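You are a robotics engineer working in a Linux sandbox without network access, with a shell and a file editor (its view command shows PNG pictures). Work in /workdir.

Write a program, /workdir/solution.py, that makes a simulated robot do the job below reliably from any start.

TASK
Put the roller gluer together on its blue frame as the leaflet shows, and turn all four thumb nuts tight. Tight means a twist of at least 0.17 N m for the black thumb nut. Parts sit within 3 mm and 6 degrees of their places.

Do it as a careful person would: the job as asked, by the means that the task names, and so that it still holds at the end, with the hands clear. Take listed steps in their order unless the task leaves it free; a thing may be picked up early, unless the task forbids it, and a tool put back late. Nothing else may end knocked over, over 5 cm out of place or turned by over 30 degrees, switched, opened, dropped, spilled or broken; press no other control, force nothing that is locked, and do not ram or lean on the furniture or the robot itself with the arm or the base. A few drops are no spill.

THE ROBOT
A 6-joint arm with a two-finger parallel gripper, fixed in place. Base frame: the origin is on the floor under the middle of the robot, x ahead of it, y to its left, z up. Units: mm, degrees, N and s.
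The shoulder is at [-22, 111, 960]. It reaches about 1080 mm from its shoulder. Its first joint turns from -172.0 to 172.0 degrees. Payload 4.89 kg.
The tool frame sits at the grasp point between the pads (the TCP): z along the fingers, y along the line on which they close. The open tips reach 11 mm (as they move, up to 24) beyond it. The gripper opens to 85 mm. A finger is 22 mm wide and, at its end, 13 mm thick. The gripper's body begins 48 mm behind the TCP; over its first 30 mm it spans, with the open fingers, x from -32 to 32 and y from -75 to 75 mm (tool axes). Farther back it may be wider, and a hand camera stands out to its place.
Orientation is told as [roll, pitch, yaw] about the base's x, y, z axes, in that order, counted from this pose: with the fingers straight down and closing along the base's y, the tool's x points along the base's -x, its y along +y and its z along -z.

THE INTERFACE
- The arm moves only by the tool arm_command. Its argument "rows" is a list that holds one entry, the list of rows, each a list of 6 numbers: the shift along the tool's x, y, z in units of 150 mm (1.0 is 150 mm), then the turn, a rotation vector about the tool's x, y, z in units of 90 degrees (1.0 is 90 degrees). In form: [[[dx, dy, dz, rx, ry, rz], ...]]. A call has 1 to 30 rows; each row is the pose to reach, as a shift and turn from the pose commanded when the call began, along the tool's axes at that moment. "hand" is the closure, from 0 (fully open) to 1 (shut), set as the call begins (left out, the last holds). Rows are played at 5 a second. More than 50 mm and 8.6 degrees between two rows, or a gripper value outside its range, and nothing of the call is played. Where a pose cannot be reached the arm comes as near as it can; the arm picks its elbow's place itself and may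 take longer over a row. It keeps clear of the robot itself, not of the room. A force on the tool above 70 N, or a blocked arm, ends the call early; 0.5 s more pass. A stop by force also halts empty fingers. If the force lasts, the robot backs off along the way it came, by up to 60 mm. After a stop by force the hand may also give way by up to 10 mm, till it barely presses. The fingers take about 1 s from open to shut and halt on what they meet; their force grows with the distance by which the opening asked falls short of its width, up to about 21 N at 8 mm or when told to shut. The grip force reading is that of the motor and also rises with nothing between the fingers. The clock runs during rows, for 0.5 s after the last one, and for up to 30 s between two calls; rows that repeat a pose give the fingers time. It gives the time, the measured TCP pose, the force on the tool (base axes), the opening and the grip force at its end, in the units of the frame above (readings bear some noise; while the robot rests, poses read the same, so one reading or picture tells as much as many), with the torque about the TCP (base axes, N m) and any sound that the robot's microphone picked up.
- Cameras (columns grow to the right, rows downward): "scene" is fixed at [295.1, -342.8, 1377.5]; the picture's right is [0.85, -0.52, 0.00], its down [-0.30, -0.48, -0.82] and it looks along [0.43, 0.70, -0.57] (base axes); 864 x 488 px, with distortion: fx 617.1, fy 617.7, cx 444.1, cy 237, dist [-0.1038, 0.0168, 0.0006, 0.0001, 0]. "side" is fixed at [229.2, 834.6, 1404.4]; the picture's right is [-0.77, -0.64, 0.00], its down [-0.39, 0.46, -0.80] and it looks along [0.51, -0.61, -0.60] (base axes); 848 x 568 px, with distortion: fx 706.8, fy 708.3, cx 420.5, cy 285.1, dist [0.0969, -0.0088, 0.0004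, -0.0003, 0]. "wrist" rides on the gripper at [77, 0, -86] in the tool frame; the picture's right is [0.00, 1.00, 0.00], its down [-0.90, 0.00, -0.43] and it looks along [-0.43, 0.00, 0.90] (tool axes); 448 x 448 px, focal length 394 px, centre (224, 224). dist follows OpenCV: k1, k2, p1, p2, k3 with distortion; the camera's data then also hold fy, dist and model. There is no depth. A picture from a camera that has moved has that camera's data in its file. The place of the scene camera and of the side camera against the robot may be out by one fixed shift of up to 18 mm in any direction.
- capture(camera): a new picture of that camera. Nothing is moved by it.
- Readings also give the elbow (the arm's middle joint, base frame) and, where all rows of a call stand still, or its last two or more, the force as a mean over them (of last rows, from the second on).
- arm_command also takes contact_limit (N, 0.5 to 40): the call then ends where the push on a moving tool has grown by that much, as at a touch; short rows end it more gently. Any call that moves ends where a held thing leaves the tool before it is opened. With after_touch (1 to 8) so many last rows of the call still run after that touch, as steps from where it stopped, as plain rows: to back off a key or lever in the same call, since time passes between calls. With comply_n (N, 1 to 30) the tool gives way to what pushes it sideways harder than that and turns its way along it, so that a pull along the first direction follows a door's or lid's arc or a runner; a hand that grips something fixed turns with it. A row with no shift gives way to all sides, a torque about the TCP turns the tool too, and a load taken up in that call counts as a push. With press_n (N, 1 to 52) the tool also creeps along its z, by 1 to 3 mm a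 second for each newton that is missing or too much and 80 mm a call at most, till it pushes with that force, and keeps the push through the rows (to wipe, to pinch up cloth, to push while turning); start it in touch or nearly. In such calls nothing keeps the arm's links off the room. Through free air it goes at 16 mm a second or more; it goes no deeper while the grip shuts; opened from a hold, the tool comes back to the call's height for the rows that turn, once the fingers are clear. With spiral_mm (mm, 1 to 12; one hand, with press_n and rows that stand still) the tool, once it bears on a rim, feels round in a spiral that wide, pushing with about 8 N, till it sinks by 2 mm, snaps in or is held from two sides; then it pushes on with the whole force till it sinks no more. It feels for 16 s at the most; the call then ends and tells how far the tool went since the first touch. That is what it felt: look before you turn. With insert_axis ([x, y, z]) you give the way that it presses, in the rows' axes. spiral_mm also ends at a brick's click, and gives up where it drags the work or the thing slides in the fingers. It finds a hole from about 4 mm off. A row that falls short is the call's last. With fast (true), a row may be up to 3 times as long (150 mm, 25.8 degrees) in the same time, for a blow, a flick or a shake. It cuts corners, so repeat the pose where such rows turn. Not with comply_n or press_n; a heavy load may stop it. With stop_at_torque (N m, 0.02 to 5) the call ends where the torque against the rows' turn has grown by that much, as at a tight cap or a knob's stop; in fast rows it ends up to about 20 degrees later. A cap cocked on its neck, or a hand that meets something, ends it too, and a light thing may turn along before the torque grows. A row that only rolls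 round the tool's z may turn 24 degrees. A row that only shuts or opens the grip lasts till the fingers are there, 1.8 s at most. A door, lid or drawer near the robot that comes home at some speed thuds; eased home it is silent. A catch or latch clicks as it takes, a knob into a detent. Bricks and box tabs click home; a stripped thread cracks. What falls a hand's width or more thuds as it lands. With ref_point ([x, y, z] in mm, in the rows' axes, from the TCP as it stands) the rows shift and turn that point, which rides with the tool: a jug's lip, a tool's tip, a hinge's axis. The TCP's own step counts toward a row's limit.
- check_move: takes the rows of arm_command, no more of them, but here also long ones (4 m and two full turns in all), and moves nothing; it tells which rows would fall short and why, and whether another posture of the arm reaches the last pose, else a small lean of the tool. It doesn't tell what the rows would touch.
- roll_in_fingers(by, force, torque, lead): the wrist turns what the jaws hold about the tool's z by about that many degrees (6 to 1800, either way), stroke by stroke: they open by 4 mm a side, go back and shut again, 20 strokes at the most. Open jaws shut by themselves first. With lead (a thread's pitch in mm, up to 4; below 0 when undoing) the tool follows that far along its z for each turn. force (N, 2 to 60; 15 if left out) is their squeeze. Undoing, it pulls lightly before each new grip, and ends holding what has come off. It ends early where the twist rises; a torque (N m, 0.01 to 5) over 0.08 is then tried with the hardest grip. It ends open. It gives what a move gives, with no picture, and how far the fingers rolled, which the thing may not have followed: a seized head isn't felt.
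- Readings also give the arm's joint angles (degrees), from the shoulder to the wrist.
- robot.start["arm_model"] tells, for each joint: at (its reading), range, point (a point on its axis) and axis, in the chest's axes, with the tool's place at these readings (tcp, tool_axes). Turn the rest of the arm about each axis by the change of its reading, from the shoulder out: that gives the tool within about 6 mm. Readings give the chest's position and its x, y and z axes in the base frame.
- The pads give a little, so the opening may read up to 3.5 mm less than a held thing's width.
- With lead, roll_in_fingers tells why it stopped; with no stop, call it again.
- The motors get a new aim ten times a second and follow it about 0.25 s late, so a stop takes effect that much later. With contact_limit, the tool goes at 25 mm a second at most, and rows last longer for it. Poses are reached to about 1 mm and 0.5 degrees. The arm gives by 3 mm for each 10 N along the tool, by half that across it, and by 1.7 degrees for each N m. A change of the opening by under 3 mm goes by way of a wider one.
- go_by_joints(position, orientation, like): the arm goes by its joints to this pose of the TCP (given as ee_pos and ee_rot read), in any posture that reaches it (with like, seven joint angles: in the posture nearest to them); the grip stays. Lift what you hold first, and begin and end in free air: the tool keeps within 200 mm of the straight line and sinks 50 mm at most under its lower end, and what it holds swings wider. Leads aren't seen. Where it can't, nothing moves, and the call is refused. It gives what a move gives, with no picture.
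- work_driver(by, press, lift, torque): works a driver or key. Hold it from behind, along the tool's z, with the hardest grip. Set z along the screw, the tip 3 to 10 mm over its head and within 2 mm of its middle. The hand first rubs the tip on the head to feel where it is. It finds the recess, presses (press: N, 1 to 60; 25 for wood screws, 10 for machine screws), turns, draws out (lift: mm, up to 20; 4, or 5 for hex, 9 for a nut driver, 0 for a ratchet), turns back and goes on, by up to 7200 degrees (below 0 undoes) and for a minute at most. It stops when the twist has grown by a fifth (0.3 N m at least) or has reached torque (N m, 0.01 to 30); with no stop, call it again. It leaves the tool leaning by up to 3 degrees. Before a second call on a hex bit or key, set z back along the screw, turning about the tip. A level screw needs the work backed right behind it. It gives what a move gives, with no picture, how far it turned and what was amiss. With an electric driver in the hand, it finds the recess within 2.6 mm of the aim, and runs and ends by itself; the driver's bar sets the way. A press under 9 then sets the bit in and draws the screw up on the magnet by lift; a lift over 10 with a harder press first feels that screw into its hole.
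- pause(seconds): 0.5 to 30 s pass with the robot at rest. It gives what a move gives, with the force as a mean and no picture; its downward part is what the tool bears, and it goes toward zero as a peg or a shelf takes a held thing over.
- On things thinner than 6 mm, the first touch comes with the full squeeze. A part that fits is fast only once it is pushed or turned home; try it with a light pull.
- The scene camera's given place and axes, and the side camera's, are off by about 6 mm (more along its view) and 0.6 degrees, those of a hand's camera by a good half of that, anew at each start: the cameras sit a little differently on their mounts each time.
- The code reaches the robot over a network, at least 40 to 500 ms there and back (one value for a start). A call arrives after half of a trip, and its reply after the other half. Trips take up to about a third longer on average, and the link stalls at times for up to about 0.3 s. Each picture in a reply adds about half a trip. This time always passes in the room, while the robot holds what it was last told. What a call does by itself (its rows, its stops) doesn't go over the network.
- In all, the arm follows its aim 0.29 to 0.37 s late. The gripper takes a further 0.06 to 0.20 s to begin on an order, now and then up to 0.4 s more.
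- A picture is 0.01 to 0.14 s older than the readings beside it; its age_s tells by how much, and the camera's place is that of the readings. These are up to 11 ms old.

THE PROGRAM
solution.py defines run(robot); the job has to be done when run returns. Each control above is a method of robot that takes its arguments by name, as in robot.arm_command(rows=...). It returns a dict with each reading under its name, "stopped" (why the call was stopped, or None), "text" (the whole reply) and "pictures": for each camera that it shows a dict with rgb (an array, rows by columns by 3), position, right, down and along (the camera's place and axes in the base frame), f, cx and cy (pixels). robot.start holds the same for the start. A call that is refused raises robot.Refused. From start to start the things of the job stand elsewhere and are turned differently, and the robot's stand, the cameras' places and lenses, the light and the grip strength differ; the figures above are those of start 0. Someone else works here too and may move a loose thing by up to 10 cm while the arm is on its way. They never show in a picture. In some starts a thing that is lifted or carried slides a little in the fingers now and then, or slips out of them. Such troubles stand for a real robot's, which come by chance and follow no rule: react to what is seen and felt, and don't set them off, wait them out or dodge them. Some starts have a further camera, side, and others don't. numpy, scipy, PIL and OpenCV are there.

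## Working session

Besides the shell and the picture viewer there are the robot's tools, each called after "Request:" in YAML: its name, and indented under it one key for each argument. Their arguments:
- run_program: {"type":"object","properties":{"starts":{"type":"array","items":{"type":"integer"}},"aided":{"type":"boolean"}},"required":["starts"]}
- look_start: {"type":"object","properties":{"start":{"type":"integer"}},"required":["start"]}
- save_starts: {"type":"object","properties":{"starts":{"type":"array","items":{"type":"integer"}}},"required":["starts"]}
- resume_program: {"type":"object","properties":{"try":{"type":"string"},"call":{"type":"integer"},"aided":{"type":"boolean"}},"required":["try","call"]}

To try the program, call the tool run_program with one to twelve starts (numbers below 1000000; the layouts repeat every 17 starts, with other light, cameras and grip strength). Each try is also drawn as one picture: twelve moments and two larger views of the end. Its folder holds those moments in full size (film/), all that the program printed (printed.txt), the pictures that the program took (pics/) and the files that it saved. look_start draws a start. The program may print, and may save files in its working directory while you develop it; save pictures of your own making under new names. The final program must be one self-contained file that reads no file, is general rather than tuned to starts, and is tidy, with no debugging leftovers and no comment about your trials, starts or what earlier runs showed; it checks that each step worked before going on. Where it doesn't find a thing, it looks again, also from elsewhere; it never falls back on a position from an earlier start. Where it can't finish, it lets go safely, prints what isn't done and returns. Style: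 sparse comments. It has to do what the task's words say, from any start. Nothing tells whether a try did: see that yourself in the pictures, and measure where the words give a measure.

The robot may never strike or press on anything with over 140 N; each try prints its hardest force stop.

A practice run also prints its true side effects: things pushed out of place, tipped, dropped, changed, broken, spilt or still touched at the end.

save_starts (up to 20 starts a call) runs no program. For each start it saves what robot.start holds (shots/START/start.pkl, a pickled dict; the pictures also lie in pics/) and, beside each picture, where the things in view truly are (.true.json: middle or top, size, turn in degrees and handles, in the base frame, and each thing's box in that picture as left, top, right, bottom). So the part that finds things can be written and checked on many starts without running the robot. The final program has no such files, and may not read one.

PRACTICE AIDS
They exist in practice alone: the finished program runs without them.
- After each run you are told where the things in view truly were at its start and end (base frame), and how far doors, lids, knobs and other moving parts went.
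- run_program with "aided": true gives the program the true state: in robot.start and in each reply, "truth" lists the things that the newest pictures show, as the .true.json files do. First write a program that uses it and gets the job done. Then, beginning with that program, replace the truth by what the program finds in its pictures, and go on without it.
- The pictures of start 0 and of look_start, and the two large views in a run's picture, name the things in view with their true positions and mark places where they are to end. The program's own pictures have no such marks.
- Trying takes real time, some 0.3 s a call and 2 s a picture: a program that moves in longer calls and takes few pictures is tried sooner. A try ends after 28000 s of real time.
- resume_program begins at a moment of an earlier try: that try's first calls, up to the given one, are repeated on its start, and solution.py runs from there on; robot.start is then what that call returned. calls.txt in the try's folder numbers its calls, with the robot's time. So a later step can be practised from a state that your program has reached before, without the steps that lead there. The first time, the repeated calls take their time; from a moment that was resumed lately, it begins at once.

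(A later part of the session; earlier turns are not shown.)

```bash
cd /workdir; cat src/e_world.py src/f_plan.py
```

```text
# ---------------------------------------------------------------- the bench, in the frame's axes

ON_BENCH = leeway((3, 3, 0), (0, 0, 5))
MAP_CORNER, MAP_SIZE, COARSE = np.array([-520, -340]), np.array([1000, 840]), 4


def lookup(grid, p, cell=1):
    i = np.clip(np.rint((p[..., :2] - MAP_CORNER) / cell).astype(int), 0, MAP_SIZE // cell - 1)
    return grid[i[..., 0], i[..., 1]]


def grown(grid, by):
    return cv2.dilate(grid, cv2.getStructuringElement(cv2.MORPH_ELLIPSE, (2 * by + 1, 2 * by + 1)))


def levelled(kind, T):
    """The same pose of a round part, spun on its axis so that its y is level."""
    if kind.spin is None or abs(T[2, :3] @ kind.spin) > 0.999:
        return T
    axis = T[:3, :3] @ kind.spin
    y = unit(np.cross(Z, axis))
    axes = [axis, y, np.cross(axis, y)] if kind.spin is X else [np.cross(y, axis), y, axis]
    return pose(T[:3, 3], np.column_stack(axes))


def rested(kind, T):
    """The pose made level if the part lies nearly flat on the bench."""
    if kind.spin is not X:
        up = np.eye(3)[np.abs(T[2, :3]).argmax()] * np.sign(T[2, :3])
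        flat_pose = kind.resting(turn(unit(cross(T[:3, :3] @ up, Z)), angle(T[:3, :3] @ up, Z)) @ T[:3, :3], *T[:2, 3])
        if gap(T, flat_pose)[0] < 3 and gap(T, flat_pose)[1] < 8:
            T = flat_pose
    return levelled(kind, T)


def apart(a, b):
    return b.shape.distance(apply(inv(b.T) @ a.T, a.shape.skin)).min()


def possible(kind, T, others):
    """Whether a part could lie there, neither sunk nor floating; a roller may lie on a part not yet found."""
    near = [other for other in others if norm((other.T - T)[:3, 3]) < other.shape.radius + kind.shape.radius + 5]
    clearance = min([apply(T, kind.shape.skin)[:, 2].min()] + [apart(Thing(kind.shape, T), other) for other in near])
    return -3.5 < clearance < (22 if kind.spin is X else 4)


class Sighting:
    """A pose of a part fitted to views, and how well it fits."""

    def __init__(self, kind, T, views, spread, others, reaches=(4, 3, 2, 1.5)):
        views = [view for view in views if view.shows(apply(T, kind.shape.skin[::7]), others).mean() > 0.15]
        self.T, self.colour, self.edges, self.evidence, self.share, self.ground = T, 0, 0, -1e9, 0, 0
        if not views:
            return
        T, found, count = refine(kind.shape, T, views, spread, others, reaches)
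        self.T, self.edges, self.evidence = T, found / max(count, 20), 2 * found - count
        stencils = [Stencil(view, kind.shape, T, others) for view in views]
        self.colour, self.share = colour_score(stencils, T[None])[0], max(s.share for s in stencils)
        self.ground = np.concatenate([s.ground(T, others) for s in stencils] + [[0]]).mean()

    @property
    def merit(self):
        return self.colour + self.edges + min(self.ground, 0.6) / 2

    @property
    def sound(self):
        return self.colour > 0.35 and self.edges > 0.55 and self.merit > 1.5 or self.colour > 0.1 and self.edges > 0.88

    @property
    def plausible(self):
        """Good enough for a part that is expected there; glare may have washed out its colour."""
        return self.sound or self.colour > 0.15 and self.edges > 0.7 or self.edges > 0.85


def right_way_round(kind, seen, axes, views, others):
    """The sighting, or that of the part turned over about one of these axes, whichever the edges bear out."""
    flips = [R for R in (turn(axis, 180) for axis in axes) if not any(np.allclose(R, S) for S in kind.same)]
    rivals = [Sighting(kind, seen.T @ pose(R=R), views, leeway((2, 2, 1), 1), others) for R in flips]
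    rivals = [rival for rival in rivals if rival.colour > seen.colour - 0.1]
    return max([seen] + rivals, key=lambda s: s.evidence + 15 * (s.T[2, 2] > 0.9))


def fit_cradle(T, views, others):
    """The share of the cradle's edges that are found near this pose, and the pose that they give."""
    T, score = search(CRADLE, T, views, leeway((8, 8, 0), (0, 0, 5)), others)
    T, found, count = refine(CRADLE, T, views, ON_BENCH, others, (8, 6, 4, 3, 2, 1.5))
    return (score > 0.3) * found / max(count, 1), T


class Bench:
    def __init__(self):
        self.things, self.doubtful = [Thing(FRAME, np.eye(4))], []
        axes = [np.arange(a, a + n, COARSE) for a, n in zip(MAP_CORNER, MAP_SIZE)]
        self.cells = np.stack(np.meshgrid(*axes, [0], indexing="ij"), -1)[:, :, 0].astype(float)
        self.bare, self.covered, self.foreign = np.zeros((3, *self.cells.shape[:2]), bool)

    def others(self, *things):
        return [thing for thing in self.things if thing not in things]

    def loose(self, kind=None):
        return [thing for thing in self.things if thing.kind and not thing.fitted and kind in (None, thing.kind)]

    def missing(self):
        return [kind for kind in KINDS for _ in range(kind.count - sum(thing.kind is kind for thing in self.things))]

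    def lose(self, thing):
        self.things.remove(thing)
        self.doubtful.append(thing)

    def pinned(self, thing):
        """Whether another loose part lies over this one."""
        above = cv2.erode(self.heights([other for other in self.loose() if other is not thing], False), np.ones((3, 3)))
        p = apply(thing.T, thing.shape.skin)
        return (lookup(above, p) - p[:, 2]).max() > 8

    def chart(self, view):
        """Notes where the view shows bare bench, and where something that is not known."""
        cells = self.cells.reshape(-1, 3)
        shown = np.flatnonzero(view.shows(cells, self.things))
        u, v = np.rint(view.project(cells[shown])).astype(int).T
        bare = view.likeness[0, v, u] > 0.5
        self.bare.flat[shown[bare]] = self.covered.flat[shown[~bare]] = True

    def within(self, p):
        """Whether a place is on the known bench, and not on something that stood there before the work began."""
        away = np.linalg.norm((self.cells - p)[..., :2], axis=2)
        return self.bare[away < 70].any() and self.foreign[away < 12].sum() < 12

    def unknown(self):
        """Coarse heights for what is not modelled: low clutter, and the leaflets that lean back behind the work."""
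        clutter = cv2.morphologyEx((self.covered & ~self.bare).astype(np.uint8), cv2.MORPH_OPEN, np.ones((3, 3)))
        behind = self.cells[..., 1]
        bare = cv2.morphologyEx(self.bare.astype(np.uint8), cv2.MORPH_OPEN, np.ones((3, 3))) > 0
        foot = ndimage.grey_closing(np.where(bare, behind, -1e3).max(1), 21)
        known = (foot > 200) & ((behind > foot[:, None]) & (clutter > 0)).any(1)
        usual = np.median(foot[known]) if known.any() else 1e3
        foot = np.where(known, foot, np.maximum(foot, usual))
        return np.maximum(18 * clutter, np.clip(1.8 * (behind - foot[:, None]), 0, 290)).astype(np.float32)

    def heights(self, things, unknown=True):
        grid = np.repeat(np.repeat(self.unknown(), COARSE, 0), COARSE, 1) if unknown else np.zeros(MAP_SIZE, np.float32)
        for thing in things:
            lo, patch = thing.relief()
            i, j = lo - MAP_CORNER
            if min(i, j) >= 0:
                window = grid[i:i + patch.shape[0], j:j + patch.shape[1]]
                np.maximum(window, patch[:window.shape[0], :window.shape[1]], out=window)
        return grid

    def floors(self, kind, place, view):
        """The heights of the known surfaces on which a part seen in this direction could be lying."""
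        middle = kind.resting(np.eye(3), 0, 0)[2, 3]
        z = np.arange(140.0, 2, -1)
        below = lookup(self.heights(self.things, False), view.at_height(view.project(place), z[:, None] + middle))
        found = z[np.abs(below - z) <= 0.5]
        return [*found[np.diff(found, prepend=999) < -8][:2], 0]

    def guesses(self, kind, place, view, others, tumbled):
        """Rough poses of a part seen in this direction, a few for each way that it could lie, with their scores."""
        found, floors = [], self.floors(kind, place, view) if tumbled else [0]
        for rest, floor in itertools.product(kind.rests if tumbled else kind.rests[:1], floors):
            upright = abs(rest[2, 2]) > 0.9
            yaws = range(0, 360 if kind is GLUE_ROLLER or not upright else 1 if kind.spin is Z else 180, 15)
            poses = [kind.resting(turn(Z, yaw) @ rest, 0, 0) for yaw in yaws]
            middle = view.at_height(view.project(place), poses[0][2, 3] + floor)
            found += scan(kind.shape, view, [pose(middle, T[:3, :3]) for T in poses], 0.6 * kind.radius, others)[:4]
        return sorted(found, key=lambda guess: -guess[0])

    def identify(self, kind, guesses, views, tumbled, rivals=()):
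        """The best fit that can be had from these guesses; a part is taken to lie flat unless it is clearly askew."""
        shape, others, (top, T) = kind.shape, self.things, guesses[0]
        points = apply(T, shape.skin[::7])
        views = sorted(views, key=lambda v: norm(v.eye - T[:3, 3]) / (0.01 + v.shows(points, others).mean() ** 2))[:3]
        level, askew = [], list(rivals)
        for score, T in guesses[:14]:
            if score < 0.6 * top or not tumbled and any(s.merit > 2.05 for s in level + askew):
                break
            level.append(Sighting(kind, search(shape, T, views, ON_BENCH, others, 1)[0], views, ON_BENCH, others))
            if tumbled or kind.spin is X:
                ray = np.r_[unit(views[0].eye - T[:3, 3]) * 12, 0, 0, 0]
                spread = np.column_stack([leeway(3, (0, 10, 6) if kind.spin is X else 12, T[:3, :3]), ray])
                T = search(shape, nudged(T, ray), views, spread, others, 4)[0]
                askew.append(Sighting(kind, T, views, spread / 2, others))

        def worth(seen):
            return seen.merit + 0.15 * (seen in level and kind.spin is not X) + possible(kind, seen.T, others)

        axes = (X, Y, Z) if tumbled else (Z,) if kind in (FEED, GLUE_ROLLER) else ()
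        return right_way_round(kind, max(level + askew, key=worth), axes, views, others)

    def find(self, kind, views, tumbled):
        """Yields sightings of parts of this kind that are not yet known, the likeliest first."""
        def new(p, view):
            alike = [t for t in self.things[1:] if any(s.paint == kind.paint for s in t.shape.solids)]
            return view.shows(p + [(0, 0, 0), (5, 0, 0), (-5, 0, 0), (0, 5, 0), (0, -5, 0)], alike).mean() > 0.5

        height, leads = kind.resting(np.eye(3), 0, 0)[2, 3], []
        spots = [(contrast, p, view) for view in (views[-1:] if tumbled else views)
                 for contrast, p in blobs(view, kind.paint, kind.radius, height) if not tumbled or self.within(p)]
        spots.sort(key=lambda spot: -spot[0])
        for contrast, p, view in spots:
            if len(leads) == 12 or contrast <= 0.25 * spots[0][0]:
                break
            if sum(norm(p - q) < 20 for _, q, _ in leads) < 2 and new(p, view):
                leads.append((self.guesses(kind, p, view, self.things, tumbled), p, view))
        for guesses, p, view in sorted(leads, key=lambda lead: -lead[0][0][0])[:2 * kind.count + 3]:
            if guesses[0][0] > 0.2 and new(p, view):
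                seen = self.identify(kind, guesses, views, tumbled)
                if seen.sound and seen.ground > 0.35 and possible(kind, seen.T, self.things):
                    yield seen

    def find_cradle(self, views):
        guesses = [scan(CRADLE, view, [flat(p[0], p[1], 0, yaw) for yaw in range(0, 180, 15)], 24, self.things)[0]
                   for view in views for contrast, p in blobs(view, "wood", 60, 20)
                   if contrast > 0.15 and norm(p) < 320]
        fits = [fit_cradle(guess @ flat(0, 0, 0, yaw), views, self.things)
                for _, guess in sorted(guesses, key=lambda guess: -guess[0])[:2] for yaw in (0, 90)]
        share, T = max(fits, key=lambda fit: fit[0], default=(0, None))
        if share:
            self.things.append(Thing(CRADLE, T))

    def follow_cradle(self, view):
        """The rollers' cradle stands loose, and what falls against it may move it."""
        for cradle in [thing for thing in self.things if thing.shape is CRADLE]:
            others = self.others(cradle)
            _, found, count = refine(CRADLE, cradle.T, [view], leeway((0.3, 0.3, 0), 0), others, (1.5,))
            if count > 120 and found < 0.7 * count:
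                share, T = fit_cradle(cradle.T, [view], others)
                if share > 0.85:
                    cradle.T = T

    def find_in_place(self, step, view):
        """Adds the step's part if it has dropped into its place, or hangs on the way there."""
        kind = step.kind
        if kind in self.missing():
            seen = max((Sighting(kind, step.goal @ flat(0, 0, height), [view], leeway((1.5, 1.5, 3), 2), self.things)
                        for height in np.arange(0, step.entry + 3, 4)), key=lambda s: s.merit)
            if seen.sound and possible(kind, seen.T, self.things):
                self.things.append(Thing(kind.shape, levelled(kind, seen.T), kind))

    def stock(self, views, tumbled=False):
        """Adds the parts that the views show, up to the number in the kit; tumbled ones may lie any way up."""
        for kind in KINDS:
            missing, found = self.missing().count(kind), []
            for seen in self.find(kind, views, tumbled) if missing else ():
                found.append((seen.merit, Thing(kind.shape, rested(kind, seen.T), kind)))
                self.things.append(found[-1][1])
                if sum(merit > 1.95 for merit, _ in found) >= missing:
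                    break
            for _, thing in sorted(found, key=lambda item: -item[0])[missing:]:
                self.things.remove(thing)

    def confirm(self, thing, first, second):
        """Keeps a part that one view has shown only if another shows it too; the two together tell how it lies."""
        kind, views = thing.kind, [first, second]
        self.things.remove(thing)
        guesses = self.guesses(kind, thing.T[:3, 3], second, self.things, True)
        seen = self.identify(kind, guesses, views, True, [Sighting(kind, thing.T, views, leeway(2, 2), self.things)])
        if seen.plausible and Sighting(kind, seen.T, [second], leeway(1, 1), self.things).plausible:
            self.things.append(Thing(kind.shape, rested(kind, seen.T), kind))

    def follow(self, thing, views, free=False):
        """Fits a known part anew to these views; False if they do not show it there."""
        kind, others = thing.kind, self.others(thing)
        free = free or kind.spin is X or abs(apply(thing.T, thing.shape.skin)[:, 2].min()) > 0.01
        spread = leeway(2, 2) if free else ON_BENCH
        seen = Sighting(kind, thing.T, views, spread, others)
        if not seen.sound or seen.merit < 1.92:
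            rival = Sighting(kind, search(thing.shape, thing.T, views, 2 * spread, others)[0], views, spread, others)
            if apply(rival.T, thing.shape.skin)[:, 2].min() > -5:
                seen = max(seen, rival, key=lambda s: (s.plausible, s.merit + 0.08 * (s is not rival)))
        if seen.plausible:
            thing.T = rested(kind, seen.T)
        return seen.plausible


# ---------------------------------------------------------------- planning

# A grasp is the tool's pose in the part's axes: G as it comes, H once the jaws have pulled the part square.
Grasp = collections.namedtuple("Grasp", "cost G H width span")
Plan = collections.namedtuple("Plan", "cost G H width opening direct")
Seat = collections.namedtuple("Seat", "cost place above")
REGRASP, RELEASE, TALLEST_PART = 40, 4, 42
GRIP_DEPTHS, GRIP_OFFSETS = (3, 5, 6.5, 8, 9.5, 11, 14, 18, 24), (0, -4, 4, -8, 8, -14, 14, -22, 22, -32, 32)
ARM_RADIUS = 54
UNDERSIDE = np.array([(x, y, -math.sqrt(ARM_RADIUS ** 2 - x * x - y * y))
                      for x in range(-48, 49, 8) for y in range(-48, 49, 8) if math.hypot(x, y) < ARM_RADIUS - 3])


def tilt(T):
    return np.degrees(np.arccos(np.clip(-T[..., 2, 2], -1, 1)))


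def raised(T, by):
    return shifted(T, by * Z)


def square_grasps(middle, closing, width, half, pitch):
    """Grasps on one pair of faces, each with the patch that it touches; a broad hold near the middle is cheapest."""
    patch = np.stack(np.meshgrid(*(np.linspace(-h, h, 1 + int(2 * h)) for h in half)), -1).reshape(-1, 3)
    for degrees in range(0, 360, pitch):
        z = turn(closing, degrees) @ (-Z if closing is not Z else X)
        x = cross(closing, z)
        across, along = patch @ x, patch @ z
        for depth, aside in itertools.product(GRIP_DEPTHS, GRIP_OFFSETS):
            tip = along.min() + depth
            touch = (np.abs(across - aside) < 9.5) & (along < tip - 0.9)
            if not touch.any() or tip > along.max() + 14:
                continue
            bite, breadth = tip - along[touch].min(), max(np.ptp(across[touch]), np.ptp(along[touch]))
            cost = 0.4 * abs(aside) + 0.1 * abs(depth - 12)
            cost += 0.2 * max(11 - bite, 0) ** 2 + 0.4 * max(9 - breadth, 0) ** 2
            G = pose(middle + aside * x + (tip - tip_reach(width)) * z, np.column_stack([x, closing, z]))
            if breadth > 3:
                yield Grasp(cost, G, G, width, width), patch[touch] + middle, degrees


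def skewed(grasp, touched):
    """Ways to come at a grasp askew, for what is too far off to be taken squarely."""
    cost, H, _, width, _ = grasp
    hub = touched.mean(0)
    if width < 6:
        hub[2] = touched[:, 2].max()
        outward = H[:3, 1] * np.sign(H[:3, 1] @ hub)
        for a in (20, 25, 30, 35):
            R = turn(cross(Z, outward), a)
            G = shifted(pose(R=R) @ shifted(H, -hub), hub + 9 * R @ outward)
            yield Grasp(cost + 15 + a / 2, G, raised(H, -9 * math.tan(math.radians(a))), width, 21)
    elif width < 50 and -0.75 < H[2, 2] < -0.45:
        for a in (-30, -15, 15, 30):
            G = shifted(flat(0, 0, 0, a) @ shifted(H, -hub), hub)
            yield Grasp(cost + 15 + abs(a), G, H, width, width + 0.6 * abs(a))


@functools.lru_cache(None)
def grasps(kind):
    """All grasps on a kind of part, as columns."""
    found, flip = [], flat(0, 0, 0, 180)
    spins = [np.eye(4)] if kind.spin is None else [pose(R=turn(kind.spin, a)) for a in range(-90, 90, 15)]
    for rank, (middle, closing, width, half) in enumerate(kind.grips):
        pitch = 360 if closing is kind.spin else 10 if kind.spin is X or width < 6 else 5
        for grasp, touched, degrees in square_grasps(middle, closing, width, half, pitch):
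            options, skewable = ([grasp], degrees % 15 == 0) if width >= 6 else ([], grasp.G[2, 2] < -0.8)
            if skewable and kind.spin is None and np.ptp(touched, axis=0).max() > 9:
                options += skewed(grasp, touched)
            found += [g._replace(cost=g.cost + 6 * min(rank, 2), G=S @ g.G @ F, H=S @ g.H @ F)
                      for g in options for S in spins for F in (np.eye(4), flip)]
    return Grasp(*(np.array(column) for column in zip(*found)))


@functools.lru_cache(None)
def equals(kind):
    """The turns that leave the part looking the same."""
    spins = [np.eye(3)] if kind.spin is None else [turn(kind.spin, a) for a in range(0, 360, 15)]
    return np.array([pose(R=S @ R) for R in kind.same for S in spins])


def hand_corners(T, width):
    """The outer corners of the pads, the camera and the links, for one pose of the tool or for many."""
    x, y, z, p = np.moveaxis(T[..., :3, :], -1, 0)
    width = np.asarray(width)[..., None]
    corners = [(11 * i, j * (width / 2 + 7), tip_reach(width)) for i in (-1, 1) for j in (-1, 1)]
    corners += [(96, 0, -81), (-53, 0, -84), (0, 75, -62), (0, -75, -62)]
    return np.array([p + a * x + b * y + c * z for a, b, c in corners])


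def stances(kind, G, width):
    """The ways to stand a part on the bench, and what each costs if it is held so; upright is cheapest."""
    turns = np.array([rest @ half @ S[:3, :3] for rest in kind.rests for S in equals(kind)
                      for half in (np.eye(3), turn(Z, 180))[:1 + (abs(rest[2, 2]) < 0.9)]])
    up = turns[:, 2].T
    wrong = np.array([min(angle(R[2], S[2, :3]) for S in equals(kind)) for R in turns])
    lean = np.degrees(np.arccos(np.clip(-G[..., :3, 2] @ up, -1, 1)))
    drop = np.maximum((kind.shape.skin @ up).min(0) - (hand_corners(G, width) @ up).min(0) + 1, 0)
    return turns, np.where(lean < 63, wrong + 0.3 * lean + 30 * np.abs(G[..., :3, 1] @ up) + drop ** 2, np.inf)


@functools.lru_cache(None)
def prospects(kind):
    """For each grasp, the tool's least lean over the part's place, and the cost of standing it on the bench instead."""
    _, _, G, width, _ = grasps(kind)
    batches = np.array_split(np.arange(len(G)), len(G) // 1000 + 1)
    lean = [tilt(equals(kind)[::1 if kind.spin is not Z else 24, None] @ G[i]).min(0) for i in batches]
    return np.concatenate(lean), np.concatenate([stances(kind, G[i], width[i])[1].min(1) for i in batches])


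def steepest(kind):
    return 8 if kind is NUT else 32


class Space:
    """Room for the arm among these things. Plans keep a margin that a hold, once taken, may use up."""

    def __init__(self, arm, bench, things, lenient=False):
        self.arm, self.bench, self.give, self.heights = arm, bench, 2.2 * lenient, bench.heights(things)
        self.snug, self.easy = grown(self.heights, 1 if lenient else 2), grown(self.heights, 6)

    def room(self):
        """For each coarse cell, how far the free bench reaches round it."""
        return COARSE * ndimage.distance_transform_edt(self.bench.bare & (self.easy[::COARSE, ::COARSE] == 0))

    def overlap(self, grid, T, points):
        p = apply(T, points)
        return (lookup(grid, p) - p[:, 2]).max()

    def arm_overlap(self, T):
        p = self.arm.bones(T)[:, None] + UNDERSIDE
        return (lookup(self.easy, p) - p[..., 2]).max()

    def cost(self, T, width, opening):
        """What it costs to hold something this wide at T and to open that far there; inf where there is no room."""
        hand = hand_shape(round(opening)).skin + (0, 0, tip_reach(width) - tip_reach(opening))
        if not self.arm.reaches(T) or self.overlap(self.snug, T, hand) > self.give - 1.2:
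            return np.inf
        arm_overlap = self.arm_overlap(T)
        if arm_overlap > 2 * self.give:
            return np.inf
        tight = 4 * (self.overlap(self.easy, T, hand) > -1.2) + max(arm_overlap + 15, 0)
        return tight + max(30 - self.arm.slack(T), 0) / 4 + (self.arm.roll(T) / 110) ** 2

    def seat(self, step, G, width):
        """How best to put in a part that is held so: the part's pose, and how far above that it has to be let go."""
        places = step.goal @ equals(step.kind)
        best, opening = None, min(width + RELEASE, 85)
        for lean, place in sorted(zip(tilt(places @ G), places), key=lambda item: item[0]):
            if lean > steepest(step.kind) + self.give or best and best.cost < 0.6 * lean:
                break
            T = place @ G
            above = max(self.overlap(self.snug, T, hand_shape(round(opening)).skin) + 2, 0) if step.slide else 0
            if above <= step.slide + self.give and self.arm.slack(raised(T, step.entry + HOVER)) > 3:
                cost = 0.6 * lean + 0.2 * above + self.cost(raised(T, above), width, opening)
                if cost < (best.cost if best else np.inf):
                    best = Seat(cost, place, above)
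        return best

    def pick(self, thing, step=None, site=None):
        """The best way to take hold of a thing, for this step at this site, or else just to move it."""
        kind = thing.kind
        flaws, G, H, widths, spans = grasps(kind)
        lean, stand = prospects(kind)
        tools = thing.T @ G
        costs = flaws + 0.25 * tilt(tools) + 20 * np.abs(tools[:, 2, 1])
        for T in thing.shunned:
            alike = (np.abs(tools[:, :3, 1] @ T[:3, 1]) > 0.95) & (tools[:, :3, 2] @ T[:3, 2] > 0.97)
            costs = costs + 20 * alike * np.exp(-(((tools - T)[:, :3, 3] / (25, 25, 6)) ** 2).sum(1))
        aside = stand + REGRASP * bool(step)
        direct = (lean < steepest(kind)) & bool(step)
        least = costs + np.where(direct, np.minimum(0.6 * lean + 2 * flaws, aside), aside)
        corners = hand_corners(tools, spans)
        free = (tilt(tools) < 63) & np.isfinite(least) & (lookup(self.snug, corners) < corners[..., 2] - 1).all(0)
        best = None
        for i in sorted(np.flatnonzero(free), key=least.item):
            bound = best.cost - 1 if best else np.inf
            if least[i] >= bound:
                break
            openings = np.minimum(spans[i] + np.array([13, 7]), 85)
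            room, opening = min((self.cost(tools[i], spans[i], w) + 3 * k, w) for k, w in enumerate(openings))
            if least[i] + room < bound:
                seat = direct[i] and site.seat(step, H[i], widths[i])
                cost = costs[i] + room + min(seat.cost + 2 * flaws[i] if seat else np.inf, aside[i])
                if cost < bound:
                    best = Plan(cost, G[i], H[i], widths[i], opening, cost < costs[i] + room + aside[i])
        return best

    def drag(self, thing):
        """The shut hand's pose with a fingertip behind a part, or else on it, and the stroke that draws it out."""
        hand, body, middle = hand_shape(1).skin, apply(thing.T, thing.shape.skin), thing.T[:3, 3]
        top, room, options = body[body[:, 2] > body[:, 2].max() - 1], self.room(), []
        for bearing, length in itertools.product(range(0, 360, 15), (40, 20)):
            way = turn(Z, bearing) @ X
            path = body + np.arange(5, length + 6, 5)[:, None, None] * way
            if (lookup(self.heights, path) > path[..., 2] + 1.5).mean(1).max() > 0.03:
                continue
            then = self.pick(Thing(thing.shape, shifted(thing.T, length * way), thing.kind))
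            clear = min(lookup(room, middle + length * way, COARSE), 35)
            gain = 0.3 * clear + 0.2 * length - 0.5 * (min(then.cost, 60) if then else 80)
            rear = top[np.linalg.norm((top - middle + 30 * way)[:, :2], axis=1).argmin()]
            for aside, lean, roll in itertools.product((0, 20, -20, 45, -45, 90, -90), (10, 25, 40, 52), range(8)):
                R = turn(Z, bearing + aside) @ turn(Y, lean) @ turn(Z, 45 * roll) @ DOWN
                points = hand @ R.T
                tip = points[points[:, 2] < points[:, 2].min() + 0.5].mean(0)
                cost = 0.1 * abs(lean - 25) + 0.1 * abs(aside) + 2 * (roll % 2) - gain
                options += [(cost, pose(rear - tip - 3 * way - 2 * Z, R), length * way),
                            (cost + 20, pose(rear - tip + 2.5 * way, R), length * way)]
        for _, T, stroke in sorted(options, key=lambda option: option[0]):
            if all(self.cost(shifted(T, t * stroke - Z), 1, 1) < 15 for t in np.linspace(0, 1, 9)):
                return T, stroke
        return None

    def route(self, A, B, points):
        """The way from A to B as three stretches: straight up, across over what stands between, and straight down."""
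        roomy = np.maximum(grown(self.easy, 6), TALLEST_PART)
        across = [A] + self.arm.line(A, B, 12)
        z = [T[2, 3] + max(self.overlap(roomy, T, points) + 10, self.arm_overlap(T), 0) for T in across]
        z = ndimage.maximum_filter1d(z, 3, mode="nearest") if len(z) > 3 else np.full(len(z), max(z))
        z = np.minimum(np.maximum.accumulate(z), np.maximum.accumulate(z[::-1])[::-1])
        across = [raised(T, height - T[2, 3]) for T, height in zip(across, z)]
        stretches = self.arm.line(A, across[0], 10), across, self.arm.line(across[-1], B, 10)
        return [[self.arm.within_reach(T) for T in stretch] for stretch in stretches]
```

```bash
cd /workdir; sed -n 1,300p src/g_job.py
```

```text
# ---------------------------------------------------------------- the job

SURVEY = ((200, -30), (200, 170), (0, 190), (-210, 190), (-210, -30))


class Unfinished(Exception):
    pass


class Upset(Exception):
    """A move ended early, or what was held is gone."""


def seated(step, T, within):
    shift, swing = min((gap(T, place) for place in step.goal @ equals(step.kind)), key=lambda g: g[1])
    if step.kind.spin is not None:
        swing = min(angle(T[:3, :3] @ step.kind.spin, S[:3, :3] @ step.kind.spin) for S in equals(step.kind))
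    return shift < within and swing < 5.5


class Job:
    def __init__(self, robot):
        self.robot, self.arm, self.bench = robot, Arm(robot), Bench()
        self.held, self.hold, self.grip_width, self.done, self.puzzles = None, None, 0, [], 0

    # -- moving and looking

    def space(self, *without):
        return Space(self.arm, self.bench, self.bench.others(self.held, *without), lenient=bool(self.held))

    def site(self, *added):
        return Space(self.arm, self.bench, self.bench.others(*self.bench.loose()) + list(added))

    def check(self, went_through=True):
        if not went_through or self.held and self.arm.width < self.grip_width - 2.5:
            raise Upset

    def travel(self, T, opening=None):
        """Goes to T over whatever stands between; the slow last stretch lets the arm settle there."""
        arm, near = self.arm, self.arm.within_reach(raised(T, 14))
        points = [hand_shape(round(width)).skin for width in {arm.width, opening or arm.width}]
        points += [apply(self.hold, self.held.shape.skin)] if self.held else []
        up, across, down = self.space().route(arm.tool, near, np.vstack(points))
        if gap(arm.tool, up[-1])[0] > 3:
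            self.check(arm.play(arm.rows(up, 20)))
        hand = {} if opening is None else {"hand": closure(opening)}
        self.check(arm.play(arm.rows(across + down, 30 if self.held else 42) + arm.line(near, T, 3) + [T], **hand))

    def look(self):
        view = self.arm.look()
        if not self.held:
            self.bench.chart(view)
        return view

    def viewpoint(self, target, distance, roll=0, lean=-18):
        """A pose from which the hand's camera looks at the target, leaning outward as far as the reach asks."""
        arm, target = self.arm, np.array(target, float)
        side = cross(unit((target - arm.shoulder) * (1, 1, 0)), Z)
        for outward in range(0, 64, 4):
            T = arm.rolled(raised(pose(target), 200)[:3, 3], -Z, roll) @ pose(R=turn(Y, -lean))
            T = pose(target, turn(side, outward) @ T[:3, :3])
            camera = T @ arm.mount
            T = shifted(T, target - distance * camera[:3, 2] - camera[:3, 3])
            if arm.reaches(T, 12):
                break
        return arm.within_reach(T)

    def glance(self, *aim):
        """A view from high up, for as long as the bench is not known."""
        arm = self.arm
        if not arm.move(self.viewpoint(*aim), 40, rest=2):
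            arm.move(arm.within_reach(raised(arm.tool, 30)), 10, rest=2)
        return arm.look()

    def view_of(self, target, distance, roll=0, lean=-18):
        T, space = self.viewpoint(target, distance, roll, lean), self.space()
        overlap = max(space.overlap(space.easy, T, hand_shape(85).skin), space.arm_overlap(T))
        self.travel(raised(T, max(overlap + 15, 0)), 85)
        return self.look()

    def second_view(self, thing, first):
        """A view of the thing from a side that tells its depth in the first."""
        p, points, others = thing.T[:3, 3], apply(thing.T, thing.shape.skin[::5]), self.bench.others(thing)

        def merit(option):
            T = self.viewpoint(p, 230, *option)
            parallax = angle((T @ self.arm.mount)[:3, 3] - p, first.eye - p)
            return self.arm.would_show(T, points, others) + min(parallax, 22) / 40 - gap(T, self.arm.tool)[1] / 1000

        return self.view_of(p, 230, *max(itertools.product((0, 90, -90, 160), (-20, 5)), key=merit))

    # -- finding the frame and the parts

    def frame_guesses(self, view):
        found = []
        for _, p in sorted(blobs(view, "blue", 75, 30), key=lambda blob: -blob[0])[:4]:
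            if 300 < norm((p - self.arm.shoulder)[:2]) < 1000:
                poses = [flat(p[0], p[1], 0, yaw) @ flat(0, 25, 0) for yaw in range(0, 360, 15)]
                found.append(scan(FRAME, view, poses, 24)[0])
        return sorted(found, key=lambda guess: -guess[0])

    def find_frame(self):
        arm, pictures = self.arm, self.robot.start["pictures"]
        guesses = [guess for camera in ("scene", "side") if camera in pictures
                   for guess in self.frame_guesses(View(pictures[camera], arm.origin))]
        guesses.sort(key=lambda guess: -guess[0])
        places = [apply(T, (0, -30, 30)) for score, T in guesses[:3] if score > 0.2]
        places += [arm.shoulder * (1, 1, 0) + turn(Z, a) @ (650, 0, 30) for a in (0, 25, -25, 50, -50, 75, -75)]
        for place in places:
            view = self.glance(place, 360, 0, -15)
            for score, F in self.frame_guesses(view)[:1]:
                if score > 0.4 and (views := self.measure_frame(F, view)):
                    return views
        raise Unfinished("the blue frame was not found")

    def measure_frame(self, F, first):
        """Looks at the frame from all sides, corrects the camera's mount, and takes up the frame's axes."""
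        arm, views = self.arm, [first]
        for roll, lean, distance in ((0, 5, 250), (95, 10, 270), (160, -15, 300), (-95, 10, 270)):
            views.append(self.glance(apply(F, (0, -25, 55)), distance, roll, lean))
        F = search(FRAME, F, views, leeway((5, 5, 3), (0, 0, 4)))[0]
        F, support = calibrate(arm.mount, F, views, (8, 6, 4, 3, 2))
        if support < 0.55:
            arm.mount[:] = GIVEN_MOUNT
            return None
        views += [self.glance(apply(F, (x, y, 0)), 370) for x, y in SURVEY]
        F = calibrate(arm.mount, F, views, (4, 3, 2, 2, 1.5, 1.5))[0]
        arm.rebase(F)
        for view in views:
            view.tool = inv(F) @ view.tool
        return views

    def survey(self):
        bench, views = self.bench, self.find_frame()
        bench.find_cradle(views)
        bench.stock(views)
        for view in views:
            bench.chart(view)
        for x, y in ((0, -40), *SURVEY):
            bench.stock(views)
            if not bench.missing():
                break
            with contextlib.suppress(Upset):
                views = views[-9:] + [self.view_of((x, y, 0), 340, 90)]
        bench.foreign = bench.unknown() > 0

    def review(self, view, *known):
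        """Forgets the loose parts that are no longer where the view should show them."""
        self.bench.follow_cradle(view)
        for thing in self.bench.loose():
            if thing not in (self.held, *known):
                stencil = Stencil(view, thing.shape, thing.T, self.bench.others(thing))
                amiss = stencil.share > 0.7 and stencil.score(thing.T[None])[0] < 0.3
                if amiss and not self.bench.follow(thing, [view]):
                    self.bench.lose(thing)

    def seek(self, step):
        """Looks again where something was amiss, and then all over the bench for what was lost or is needed now."""
        bench, views = self.bench, []
        doubtful = [(*thing.T[:2, 3], 0) for thing in bench.doubtful]
        places = doubtful + [(0, -40, 40)] + [(x, y, 0) for x, y in SURVEY]
        for n, (roll, place) in enumerate(itertools.product(np.roll((0, 90, -90), self.puzzles), places)):
            wanted = {thing.kind for thing in bench.doubtful} | (set() if bench.loose(step.kind) else {step.kind})
            if n >= len(doubtful) and not wanted & {*bench.missing()}:
                break
            views = views[-3:] + [self.view_of(place, 340, roll)]
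            self.review(views[-1])
            known = list(bench.things)
            bench.find_in_place(step, views[-1])
            bench.stock(views, tumbled=True)
            for thing in bench.others(*known):
                bench.confirm(thing, views[-1], self.second_view(thing, views[-1]))
        bench.doubtful = []

    # -- taking and laying down

    def take(self, thing, plan, *purpose):
        """Picks the thing up; returns the plan by which it is held, or None."""
        arm, bench = self.arm, self.bench
        if (plan.cost > 40 or thing.shunned) and self.draw_out(thing):
            return None
        for _ in range(4):
            above = arm.within_reach(raised(thing.T @ plan.G, 70))
            self.travel(above, plan.opening)
            count, view = len(bench.things), self.look()
            if not bench.follow(thing, [view]):
                bench.lose(thing)
            self.review(view, thing)
            if len(bench.things) < count:
                return None
            T = thing.T @ plan.G
            if self.space().cost(T, plan.width, plan.opening) == np.inf:
                plan = self.space().pick(thing, *purpose)
                if not plan:
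                    return None
            elif max(gap(above, arm.within_reach(raised(T, 70)))) < 3:
                break
        T = thing.T @ plan.G
        arrived = self.close_in(T)
        if arrived:
            arm.grip(0)
        if not arrived or not 0.85 * plan.width - 4 < arm.width < plan.width + 3:
            thing.shunned.append(T)
            bench.doubtful.append(thing)
            if arrived:
                arm.grip(plan.opening)
            return None
        hold = inv(arm.tool) @ T @ inv(plan.H)
        self.held, self.grip_width, thing.shunned = thing, arm.width, []
        self.hold = shifted(hold, (inv(plan.H) - hold)[1, 3] * Y)
        return plan

    def close_in(self, T):
        """Lowers the open hand to T; False if it touches something or does not get there."""
        arm = self.arm
        rows = arm.rows([arm.within_reach(raised(T, height)) for height in (55, 30)] + [raised(T, 9)], 8)
        for _ in range(3):
            if not arm.play(rows + arm.line(rows[-1] if rows else arm.tool, T, 3) + [T], contact_limit=6):
                return False
            if not 1.6 < gap(arm.tool, T)[0] < 4.5:
                break
            rows = []
        return gap(arm.tool, T)[0] < 2.5

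    def release(self, opening):
        thing, self.held = self.held, None
        thing.T = levelled(thing.kind, self.arm.tool @ self.hold)
        self.arm.grip(opening)
        return thing

    def parking_spots(self, space, R):
        """Poses on the bare bench in which the held part, turned by R, can be let go; the roomiest first."""
        arm, cells, kind, G = self.arm, self.bench.cells, self.held.kind, inv(self.hold)
        room, opening, options = space.room(), min(self.grip_width + 12, 85), []
        far = np.maximum(np.linalg.norm((cells - arm.shoulder)[..., :2], axis=2) - 850, 0)
        merit = np.minimum(room, kind.radius + 35) - 0.3 * far - 0.02 * np.linalg.norm(cells - arm.tool[:3, 3], axis=2)
        drop = max(-apply(kind.resting(R, 0, 0) @ G, hand_shape(round(self.grip_width)).skin)[:, 2].min(), 0)
        for _ in range(30):
            i = np.unravel_index(merit.argmax(), merit.shape)
            for yaw in range(0, 360, 20):
                T = kind.resting(turn(Z, yaw) @ R, *cells[i][:2])
                clear = lookup(room, apply(T, kind.shape.skin), COARSE).min()
                cost = space.cost(raised(T, drop) @ G, self.grip_width, opening) if clear > 0 else np.inf
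                if cost < np.inf:
                    options.append((cost - 0.3 * min(clear, 25) - 0.2 * merit[i], T, drop))
            merit[np.linalg.norm(cells - cells[i], axis=2) < 25] = -1e3
        return sorted(options, key=lambda option: option[0])

    def parking(self):
        """Where to put the held part down so that it can be taken again with ease."""
        kind, site = self.held.kind, self.site()
        goals = [Thing(step.kind.shape, step.goal) for step in STEPS]
        space = Space(self.arm, self.bench, self.bench.others(self.held) + goals, lenient=True)
        step = next(step for step in STEPS if step.kind is kind)
        turns, costs = stances(kind, inv(self.hold), self.grip_width)
        for k in np.unique(costs.round(), return_index=True)[1][:3]:
            options = []
            for cost, T, drop in self.parking_spots(space, turns[k])[:6]:
                again = space.pick(Thing(kind.shape, levelled(kind, T), kind), step, site)
                options.append((cost + (again.cost if again else 1e3), raised(T, drop)))
            if options:
                return min(options, key=lambda option: option[0])[1]
        raise Unfinished(f"no room to lay down the {kind.name}")

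    def touch_down(self, depth):
        T = self.parking() @ inv(self.hold)
        self.travel(raised(T, 15))
        self.arm.move(raised(T, -depth), 2, contact_limit=3)
        self.check()

    def lay_down(self):
        self.touch_down(8)
        thing = self.release(self.grip_width + 12)
        thing.T = rested(thing.kind, raised(thing.T, -apply(thing.T, thing.shape.skin)[:, 2].min()))
        thing.moves += 1

    def set_aside(self, thing, seen=()):
        plan = self.space().pick(thing)
        if not plan:
            self.uncover(thing, seen)
        elif self.take(thing, plan):
            self.lay_down()

    def draw_out(self, thing):
        """Draws a part into the open if the frame keeps the hand from a good grip on it, or if grips keep failing."""
        here, alone = self.site().pick(thing), Space(self.arm, self.bench, []).pick(thing)
        awkward = len(thing.shunned) > 2 or not here or alone and here.cost > alone.cost + 30
        pull = awkward and thing.kind.spin is not X and self.space(thing).drag(thing)
        if pull:
            self.drag(thing, *pull)
        return bool(pull)

    def drag(self, thing, start, stroke):
        arm = self.arm
        self.travel(raised(start, 14), 1)
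        self.bench.lose(thing)
        arm.move(raised(start, -2), 2, contact_limit=2)
        rows = [arm.tool] * 3 + arm.line(arm.tool, shifted(arm.tool, stroke), 2.5)
```

```bash
cd /workdir; sed -n 300,560p src/g_job.py
```

```text
        rows = [arm.tool] * 3 + arm.line(arm.tool, shifted(arm.tool, stroke), 2.5)
        arm.play(rows, press_n=3, insert_axis=arm.downward)
        arm.move(raised(arm.tool, 20), 10)

    def uncover(self, thing, seen=()):
        """Draws a part out of its corner, moves away a neighbour that keeps the hand from it, or looks at it anew."""
        if self.draw_out(thing):
            return
        near = [other for other in self.bench.loose() if other not in (thing, *seen) and apart(thing, other) < 60]
        near.sort(key=lambda other: (not self.space(other).pick(thing), apart(thing, other)))
        if near:
            return self.set_aside(near[0], (thing, *seen))
        if self.puzzles == 2:
            raise Unfinished(f"the {thing.kind.name} cannot be gripped")
        self.puzzles += 1
        self.bench.lose(thing)

    def in_the_way(self, step, thing, plan):
        """A loose part that would hinder this step, or be hard to get at after it."""
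        site = self.site()
        seat, after = site.seat(step, plan.H, plan.width), self.site(Thing(step.kind.shape, step.goal))
        points = apply(step.goal, step.kind.shape.skin)
        if seat:
            hand = hand_shape(round(plan.width + RELEASE)).skin
            points = np.vstack([points, apply(raised(seat.place, seat.above) @ plan.H, hand)])
        for other in self.bench.loose():
            near, far = norm((other.T - step.goal)[:2, 3]) < 190, norm(other.T[:2, 3] - self.arm.shoulder[:2]) > 950
            if other is not thing and other.moves < 3 and (near or far and site.pick(other)):
                if (lookup(grown(self.bench.heights([other], False), 4), points) - points[:, 2]).max() > -3:
                    return other
                later = after.pick(other)
                if not later or later.cost > 15 and (now := site.pick(other)) and later.cost > now.cost + 10:
                    return other
        return None

    def fetch(self, step):
        if self.bench.doubtful or not self.bench.loose(step.kind):
            self.seek(step)
        if not self.bench.loose(step.kind):
            raise Unfinished(f"no {step.kind.name} was found")
        for thing in self.bench.loose(step.kind):
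            if self.accept(step, thing):
                return None
            if step.kind is NUT and seated(step, shifted(thing.T, -2.5 * Z), 4.5):
                return self.tighten(step, thing)
        space, site = self.space(), self.site()
        plans = [(plan, thing) for thing in self.bench.loose(step.kind)
                 if not self.bench.pinned(thing) and (plan := space.pick(thing, step, site))]
        if not plans:
            return self.uncover(self.bench.loose(step.kind)[0])
        plan, thing = min(plans, key=lambda option: option[0].cost)
        if other := self.in_the_way(step, thing, plan):
            return self.set_aside(other)
        plan = self.take(thing, plan, step, site)
        if plan and not plan.direct:
            self.lay_down()

    # -- putting parts in

    def sight_held(self, view):
        """Measures how the part lies between the fingers, assuming no more slip than the picture calls for."""
        kind, axes = self.held.kind, view.tool[:3, :3]
        T, others = view.tool @ self.hold, self.bench.others(self.held)
        seen = Sighting(kind, T, [view], leeway((2, 0.3, 2), (0.3, 2, 0.3), axes), others)
        if not seen.sound or seen.merit < 1.97:
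            spread = leeway((5, 0.3, 5), (0.3, 10, 0.3), axes)
            rival = Sighting(kind, search(kind.shape, T, [view], spread, others, 4)[0], [view], spread, others)
            seen = max(seen, rival, key=lambda s: s.merit)
        if not seen.plausible:
            return False
        if math.radians(gap(seen.T, T)[1]) * kind.shape.radius < 1.4:
            seen = Sighting(kind, pose(seen.T[:3, 3], T[:3, :3]), [view], leeway((2, 0.5, 2), 0, axes), others)
            still = Sighting(kind, T, [view], leeway((1, 1, 0), 0), others)
            if gap(still.T, T)[0] < 1 and still.edges + still.colour > seen.edges + seen.colour - 0.16:
                seen = still
        self.hold = inv(view.tool) @ seen.T
        return True

    def insert(self, step):
        arm, shift, failures = self.arm, None, 0
        for _ in range(7):
            seat = self.space().seat(step, inv(self.hold), self.grip_width + 1)
            if not seat or failures > 2:
                break
            hover = raised(seat.place, step.entry + HOVER) @ inv(self.hold)
            if shift is not None and max(gap(hover, arm.tool)) < 4:
                place = shifted(seat.place, shift)
                if self.lower(step, place, seat.above):
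                    if step.kind.spin is X:
                        self.centre_roller(place @ inv(self.hold))
                    return self.let_go(step, seat)
                failures += 1
            self.travel(hover)
            view = self.look()
            F = refine(FRAME, np.eye(4), [view], leeway((0.5, 0.5, 0), 0), self.bench.things[1:], (2, 1.5))[0]
            shift = np.clip(F[:3, 3], -1, 1) if self.sight_held(view) else None
        self.lay_down()

    def lower(self, step, place, above):
        """Lowers the part from just over the frame until it is home, feeling for the way in where it catches."""
        arm, T = self.arm, place @ inv(self.hold)
        outward = X if place[0, 3] > 0 else -X

        def height():
            return (arm.tool - T)[2, 3]

        def descend(start, limit, drift=0.0):
            end = shifted(start, ((T - start)[2, 3] + (above or -2.5)) * Z + drift * outward)
            arm.play([start] * 2 + arm.line(start, end, 5), contact_limit=limit)
            self.check()
            return height() < above + 2.2

        # Bearings are kept outward in their guides, clear of the rollers' shoulders.
        drift = 0.7 * (step.kind in (LOWER, MIDDLE, TOP))
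        if descend(raised(T, step.entry + HOVER / 2), 5, drift) and step.kind is not NUT:
            return True
        if step.kind is NUT:
            return self.start_thread(step)
        if height() > step.entry - 2.5:
            arm.feel(5, 2.5)
            self.check()
            if height() > step.entry - 1.5:
                return False
            if descend(arm.tool, 7, drift):
                return True
        line = arm.tool
        for size, way in itertools.product((1.1, 2.0), (outward, -outward, Y, -Y)):
            if descend(shifted(line, size * way + ((arm.tool - line)[2, 3] + 1.5) * Z), 8):
                return True
        return height() < above + 3.2

    def centre_roller(self, T):
        """Sets a roller down anew until it lies midway, where neither of its shoulders is in the bearings' way."""
        arm = self.arm
        for _ in range(4):
            x, _, z = (arm.tool - T)[:3, 3]
            if abs(x) < 0.7 and z < 0.6:
                break
            arm.play([raised(arm.tool, 4), *[raised(T, 4)] * 3, raised(T, 1), raised(T, -2)], contact_limit=5)
            self.check()

    def start_thread(self, step):
        """Turns the held nut onto its stud; True if it then resists a light pull."""
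        arm = self.arm
        arm.play([arm.tool] * 2, press_n=4)
        tool, room = inv(step.goal) @ arm.tool, np.clip(160 - arm.roll(arm.tool), 16, 180)
        arm.play([step.goal @ flat(0, 0, 0, -degrees) @ tool for degrees in np.arange(8, room, 8)], press_n=4)
        self.check()
        before = arm.tool
        arm.move(raised(before, 5), 2.5, contact_limit=6)
        self.check()
        return (arm.tool - before)[2, 3] < 2.5

    def let_go(self, step, seat):
        thing = self.release(self.grip_width + 1 + RELEASE)
        if step.kind is NUT:
            thing.T = raised(seat.place, step.entry)
            self.tighten(step, thing)
        else:
            thing.T = seat.place
            self.inspect(step, thing)

    def tighten(self, step, nut):
        arm = self.arm
        self.travel(arm.rolled(apply(step.goal, (0, 0, (nut.T - step.goal)[2, 3] + 21)), -Z, 0), 36)
        stops = [arm.twist(1200), arm.twist(900)]
        while sum(stops) < 2 and len(stops) < 5:
            stops.append(arm.twist(600))
        nut.T, nut.tight = step.goal, sum(stops) == 2
        self.inspect(step, nut)

    def inspect(self, step, thing):
        """Looks whether the part has stayed in its place, from a second side if need be."""
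        arm, others = self.arm, self.bench.others(thing)
        points, space = apply(thing.T, thing.shape.skin[::5]), self.space()
        options = [arm.within_reach(shifted(arm.tool, 65 * Z + arm.tool[:3, :2] @ aside))
                   for aside in itertools.product((0, -30), (0, 50, -50))]
        options = [raised(T, max(space.overlap(space.easy, T, hand_shape(60).skin) + 12, 0)) for T in options]
        best = min(options, key=lambda T: gap(T, arm.tool)[0] / 400 - arm.would_show(T, points, others))
        self.travel(best, max(arm.width, 60))
        views, expected = [self.look()], thing.T
        if self.bench.follow(thing, views, free=True):
            ray = unit(thing.T[:3, 3] - views[0].eye)
            thing.T = shifted(thing.T, ray * np.clip((step.goal - thing.T)[:3, 3] @ ray, -2, 2))
            if self.accept(step, thing):
                return
        views, thing.T = views + [self.second_view(thing, views[0])], expected
        if self.bench.follow(thing, views, free=True):
            self.accept(step, thing)
        else:
            self.bench.lose(thing)

    def accept(self, step, thing):
        if seated(step, thing.T, 3.0 if thing.tight else 2.2) and (thing.tight or step.kind is not NUT):
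            thing.T, thing.fitted = step.goal, True
            self.done.append(step)
        return thing.fitted

    # -- the whole

    def recover(self):
        """Notes the loss of the held part, and puts it down on bare bench if the fingers have caught it askew."""
        arm, thing = self.arm, self.held
        arm.note(self.robot.pause(seconds=1))
        if thing and arm.width < 0.7:
            thing.T, self.held = arm.tool @ self.hold, None
            self.bench.lose(thing)
        elif thing and abs(arm.width - self.grip_width) > 2.5:
            opening = max(self.grip_width, arm.width) + 12
            self.grip_width, self.hold = arm.width, shifted(self.hold, thing.shape.radius * Z)
            self.touch_down(thing.shape.radius)
            self.bench.lose(self.release(opening))
        arm.move(arm.within_reach(raised(arm.tool, 25)), 8)

    def work(self):
        upset = False
        for number, step in enumerate(STEPS):
            self.puzzles = 0
            for _ in range(30):
                if len(self.done) > number:
                    break
                try:
                    if upset:
                        self.recover()
                    elif self.held:
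                        self.insert(step)
                    else:
                        self.fetch(step)
                    upset = False
                except (Upset, self.robot.Refused):
                    upset = True
            if len(self.done) <= number:
                raise Unfinished(f"the {step.kind.name} would not go in")

    def withdraw(self):
        """Puts down whatever is still held, and takes the hand up and clear."""
        arm, troubles = self.arm, (Unfinished, Upset, self.robot.Refused)
        with contextlib.suppress(*troubles):
            if self.held:
                self.lay_down()
        with contextlib.suppress(*troubles):
            if self.held:
                arm.move(raised(arm.tool, -200), 5, contact_limit=3)
                self.release(self.grip_width + 12)
            arm.move(arm.within_reach(raised(arm.tool, max(260 - arm.tool[2, 3], 0))), 20)


def run(robot):
    job = Job(robot)
    try:
        job.survey()
        job.work()
        print("The gluer is together, and its four thumb nuts are tight.")
    except Exception as why:
        print(f"Stopped: {str(why) or type(why).__name__}.")
        print("Not fitted:", ", ".join(step.kind.name for step in STEPS[len(job.done):]))
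    job.withdraw()
```

```bash
cd /workdir; sleep 240; pgrep -fa t19; cat a.log
```

```text
3118 timeout 570 python t19.py [(j,j) for j in range(9,17)]
9 9 ['1:SHOVE yellow rubber buffer [40.  0.] t52 z8.0'] 61
10 10 ['4:glue roller c28 w17 t2', '6:middle bearing c61 w34 t20>aside', '7:press roller c47 w44 t0', '12:rubber buffer c24 w18 t0', '16:guide bar c69 w80 t20>aside'] 52
11 11 ['3:lower bearing c27 w19 t5', '4:press roller c14 w32 t10>aside', '4:thumb nut c5 w24 t0>aside', '9:top bearing c56 w34 t10>aside', '18:thumb nut c52 w24 t10>aside'] 83
12 12 ['1:glue pan c117 w3 t32>aside', '1:glue roller c11 w17 t2>aside', '3:lower bearing c33 w19 t25', '6:middle bearing c54 w34 t15>aside', '7:press roller c42 w44 t0', '9:top bearing c54 w34 t15>aside', '12:rubber buffer c60 w18 t25', '16:guide bar c51 w18 t25'] 192
13 13 ['1:press roller c17 w16 t4>aside', '1:glue pan c74 w44 t35>aside', '4:glue roller c31 w17 t2', '9:top bearing c32 w19 t25'] 28
14 14 ['4:glue roller c28 w17 t2', '18:thumb nut c57 w24 t15>aside'] 36
15 15 ['3:lower bearing c26 w19 t5', '9:top bearing c24 w19 t15', '15:feed plate c24 w58 t5', '16:guide bar c41 w18 t30'] 43
```

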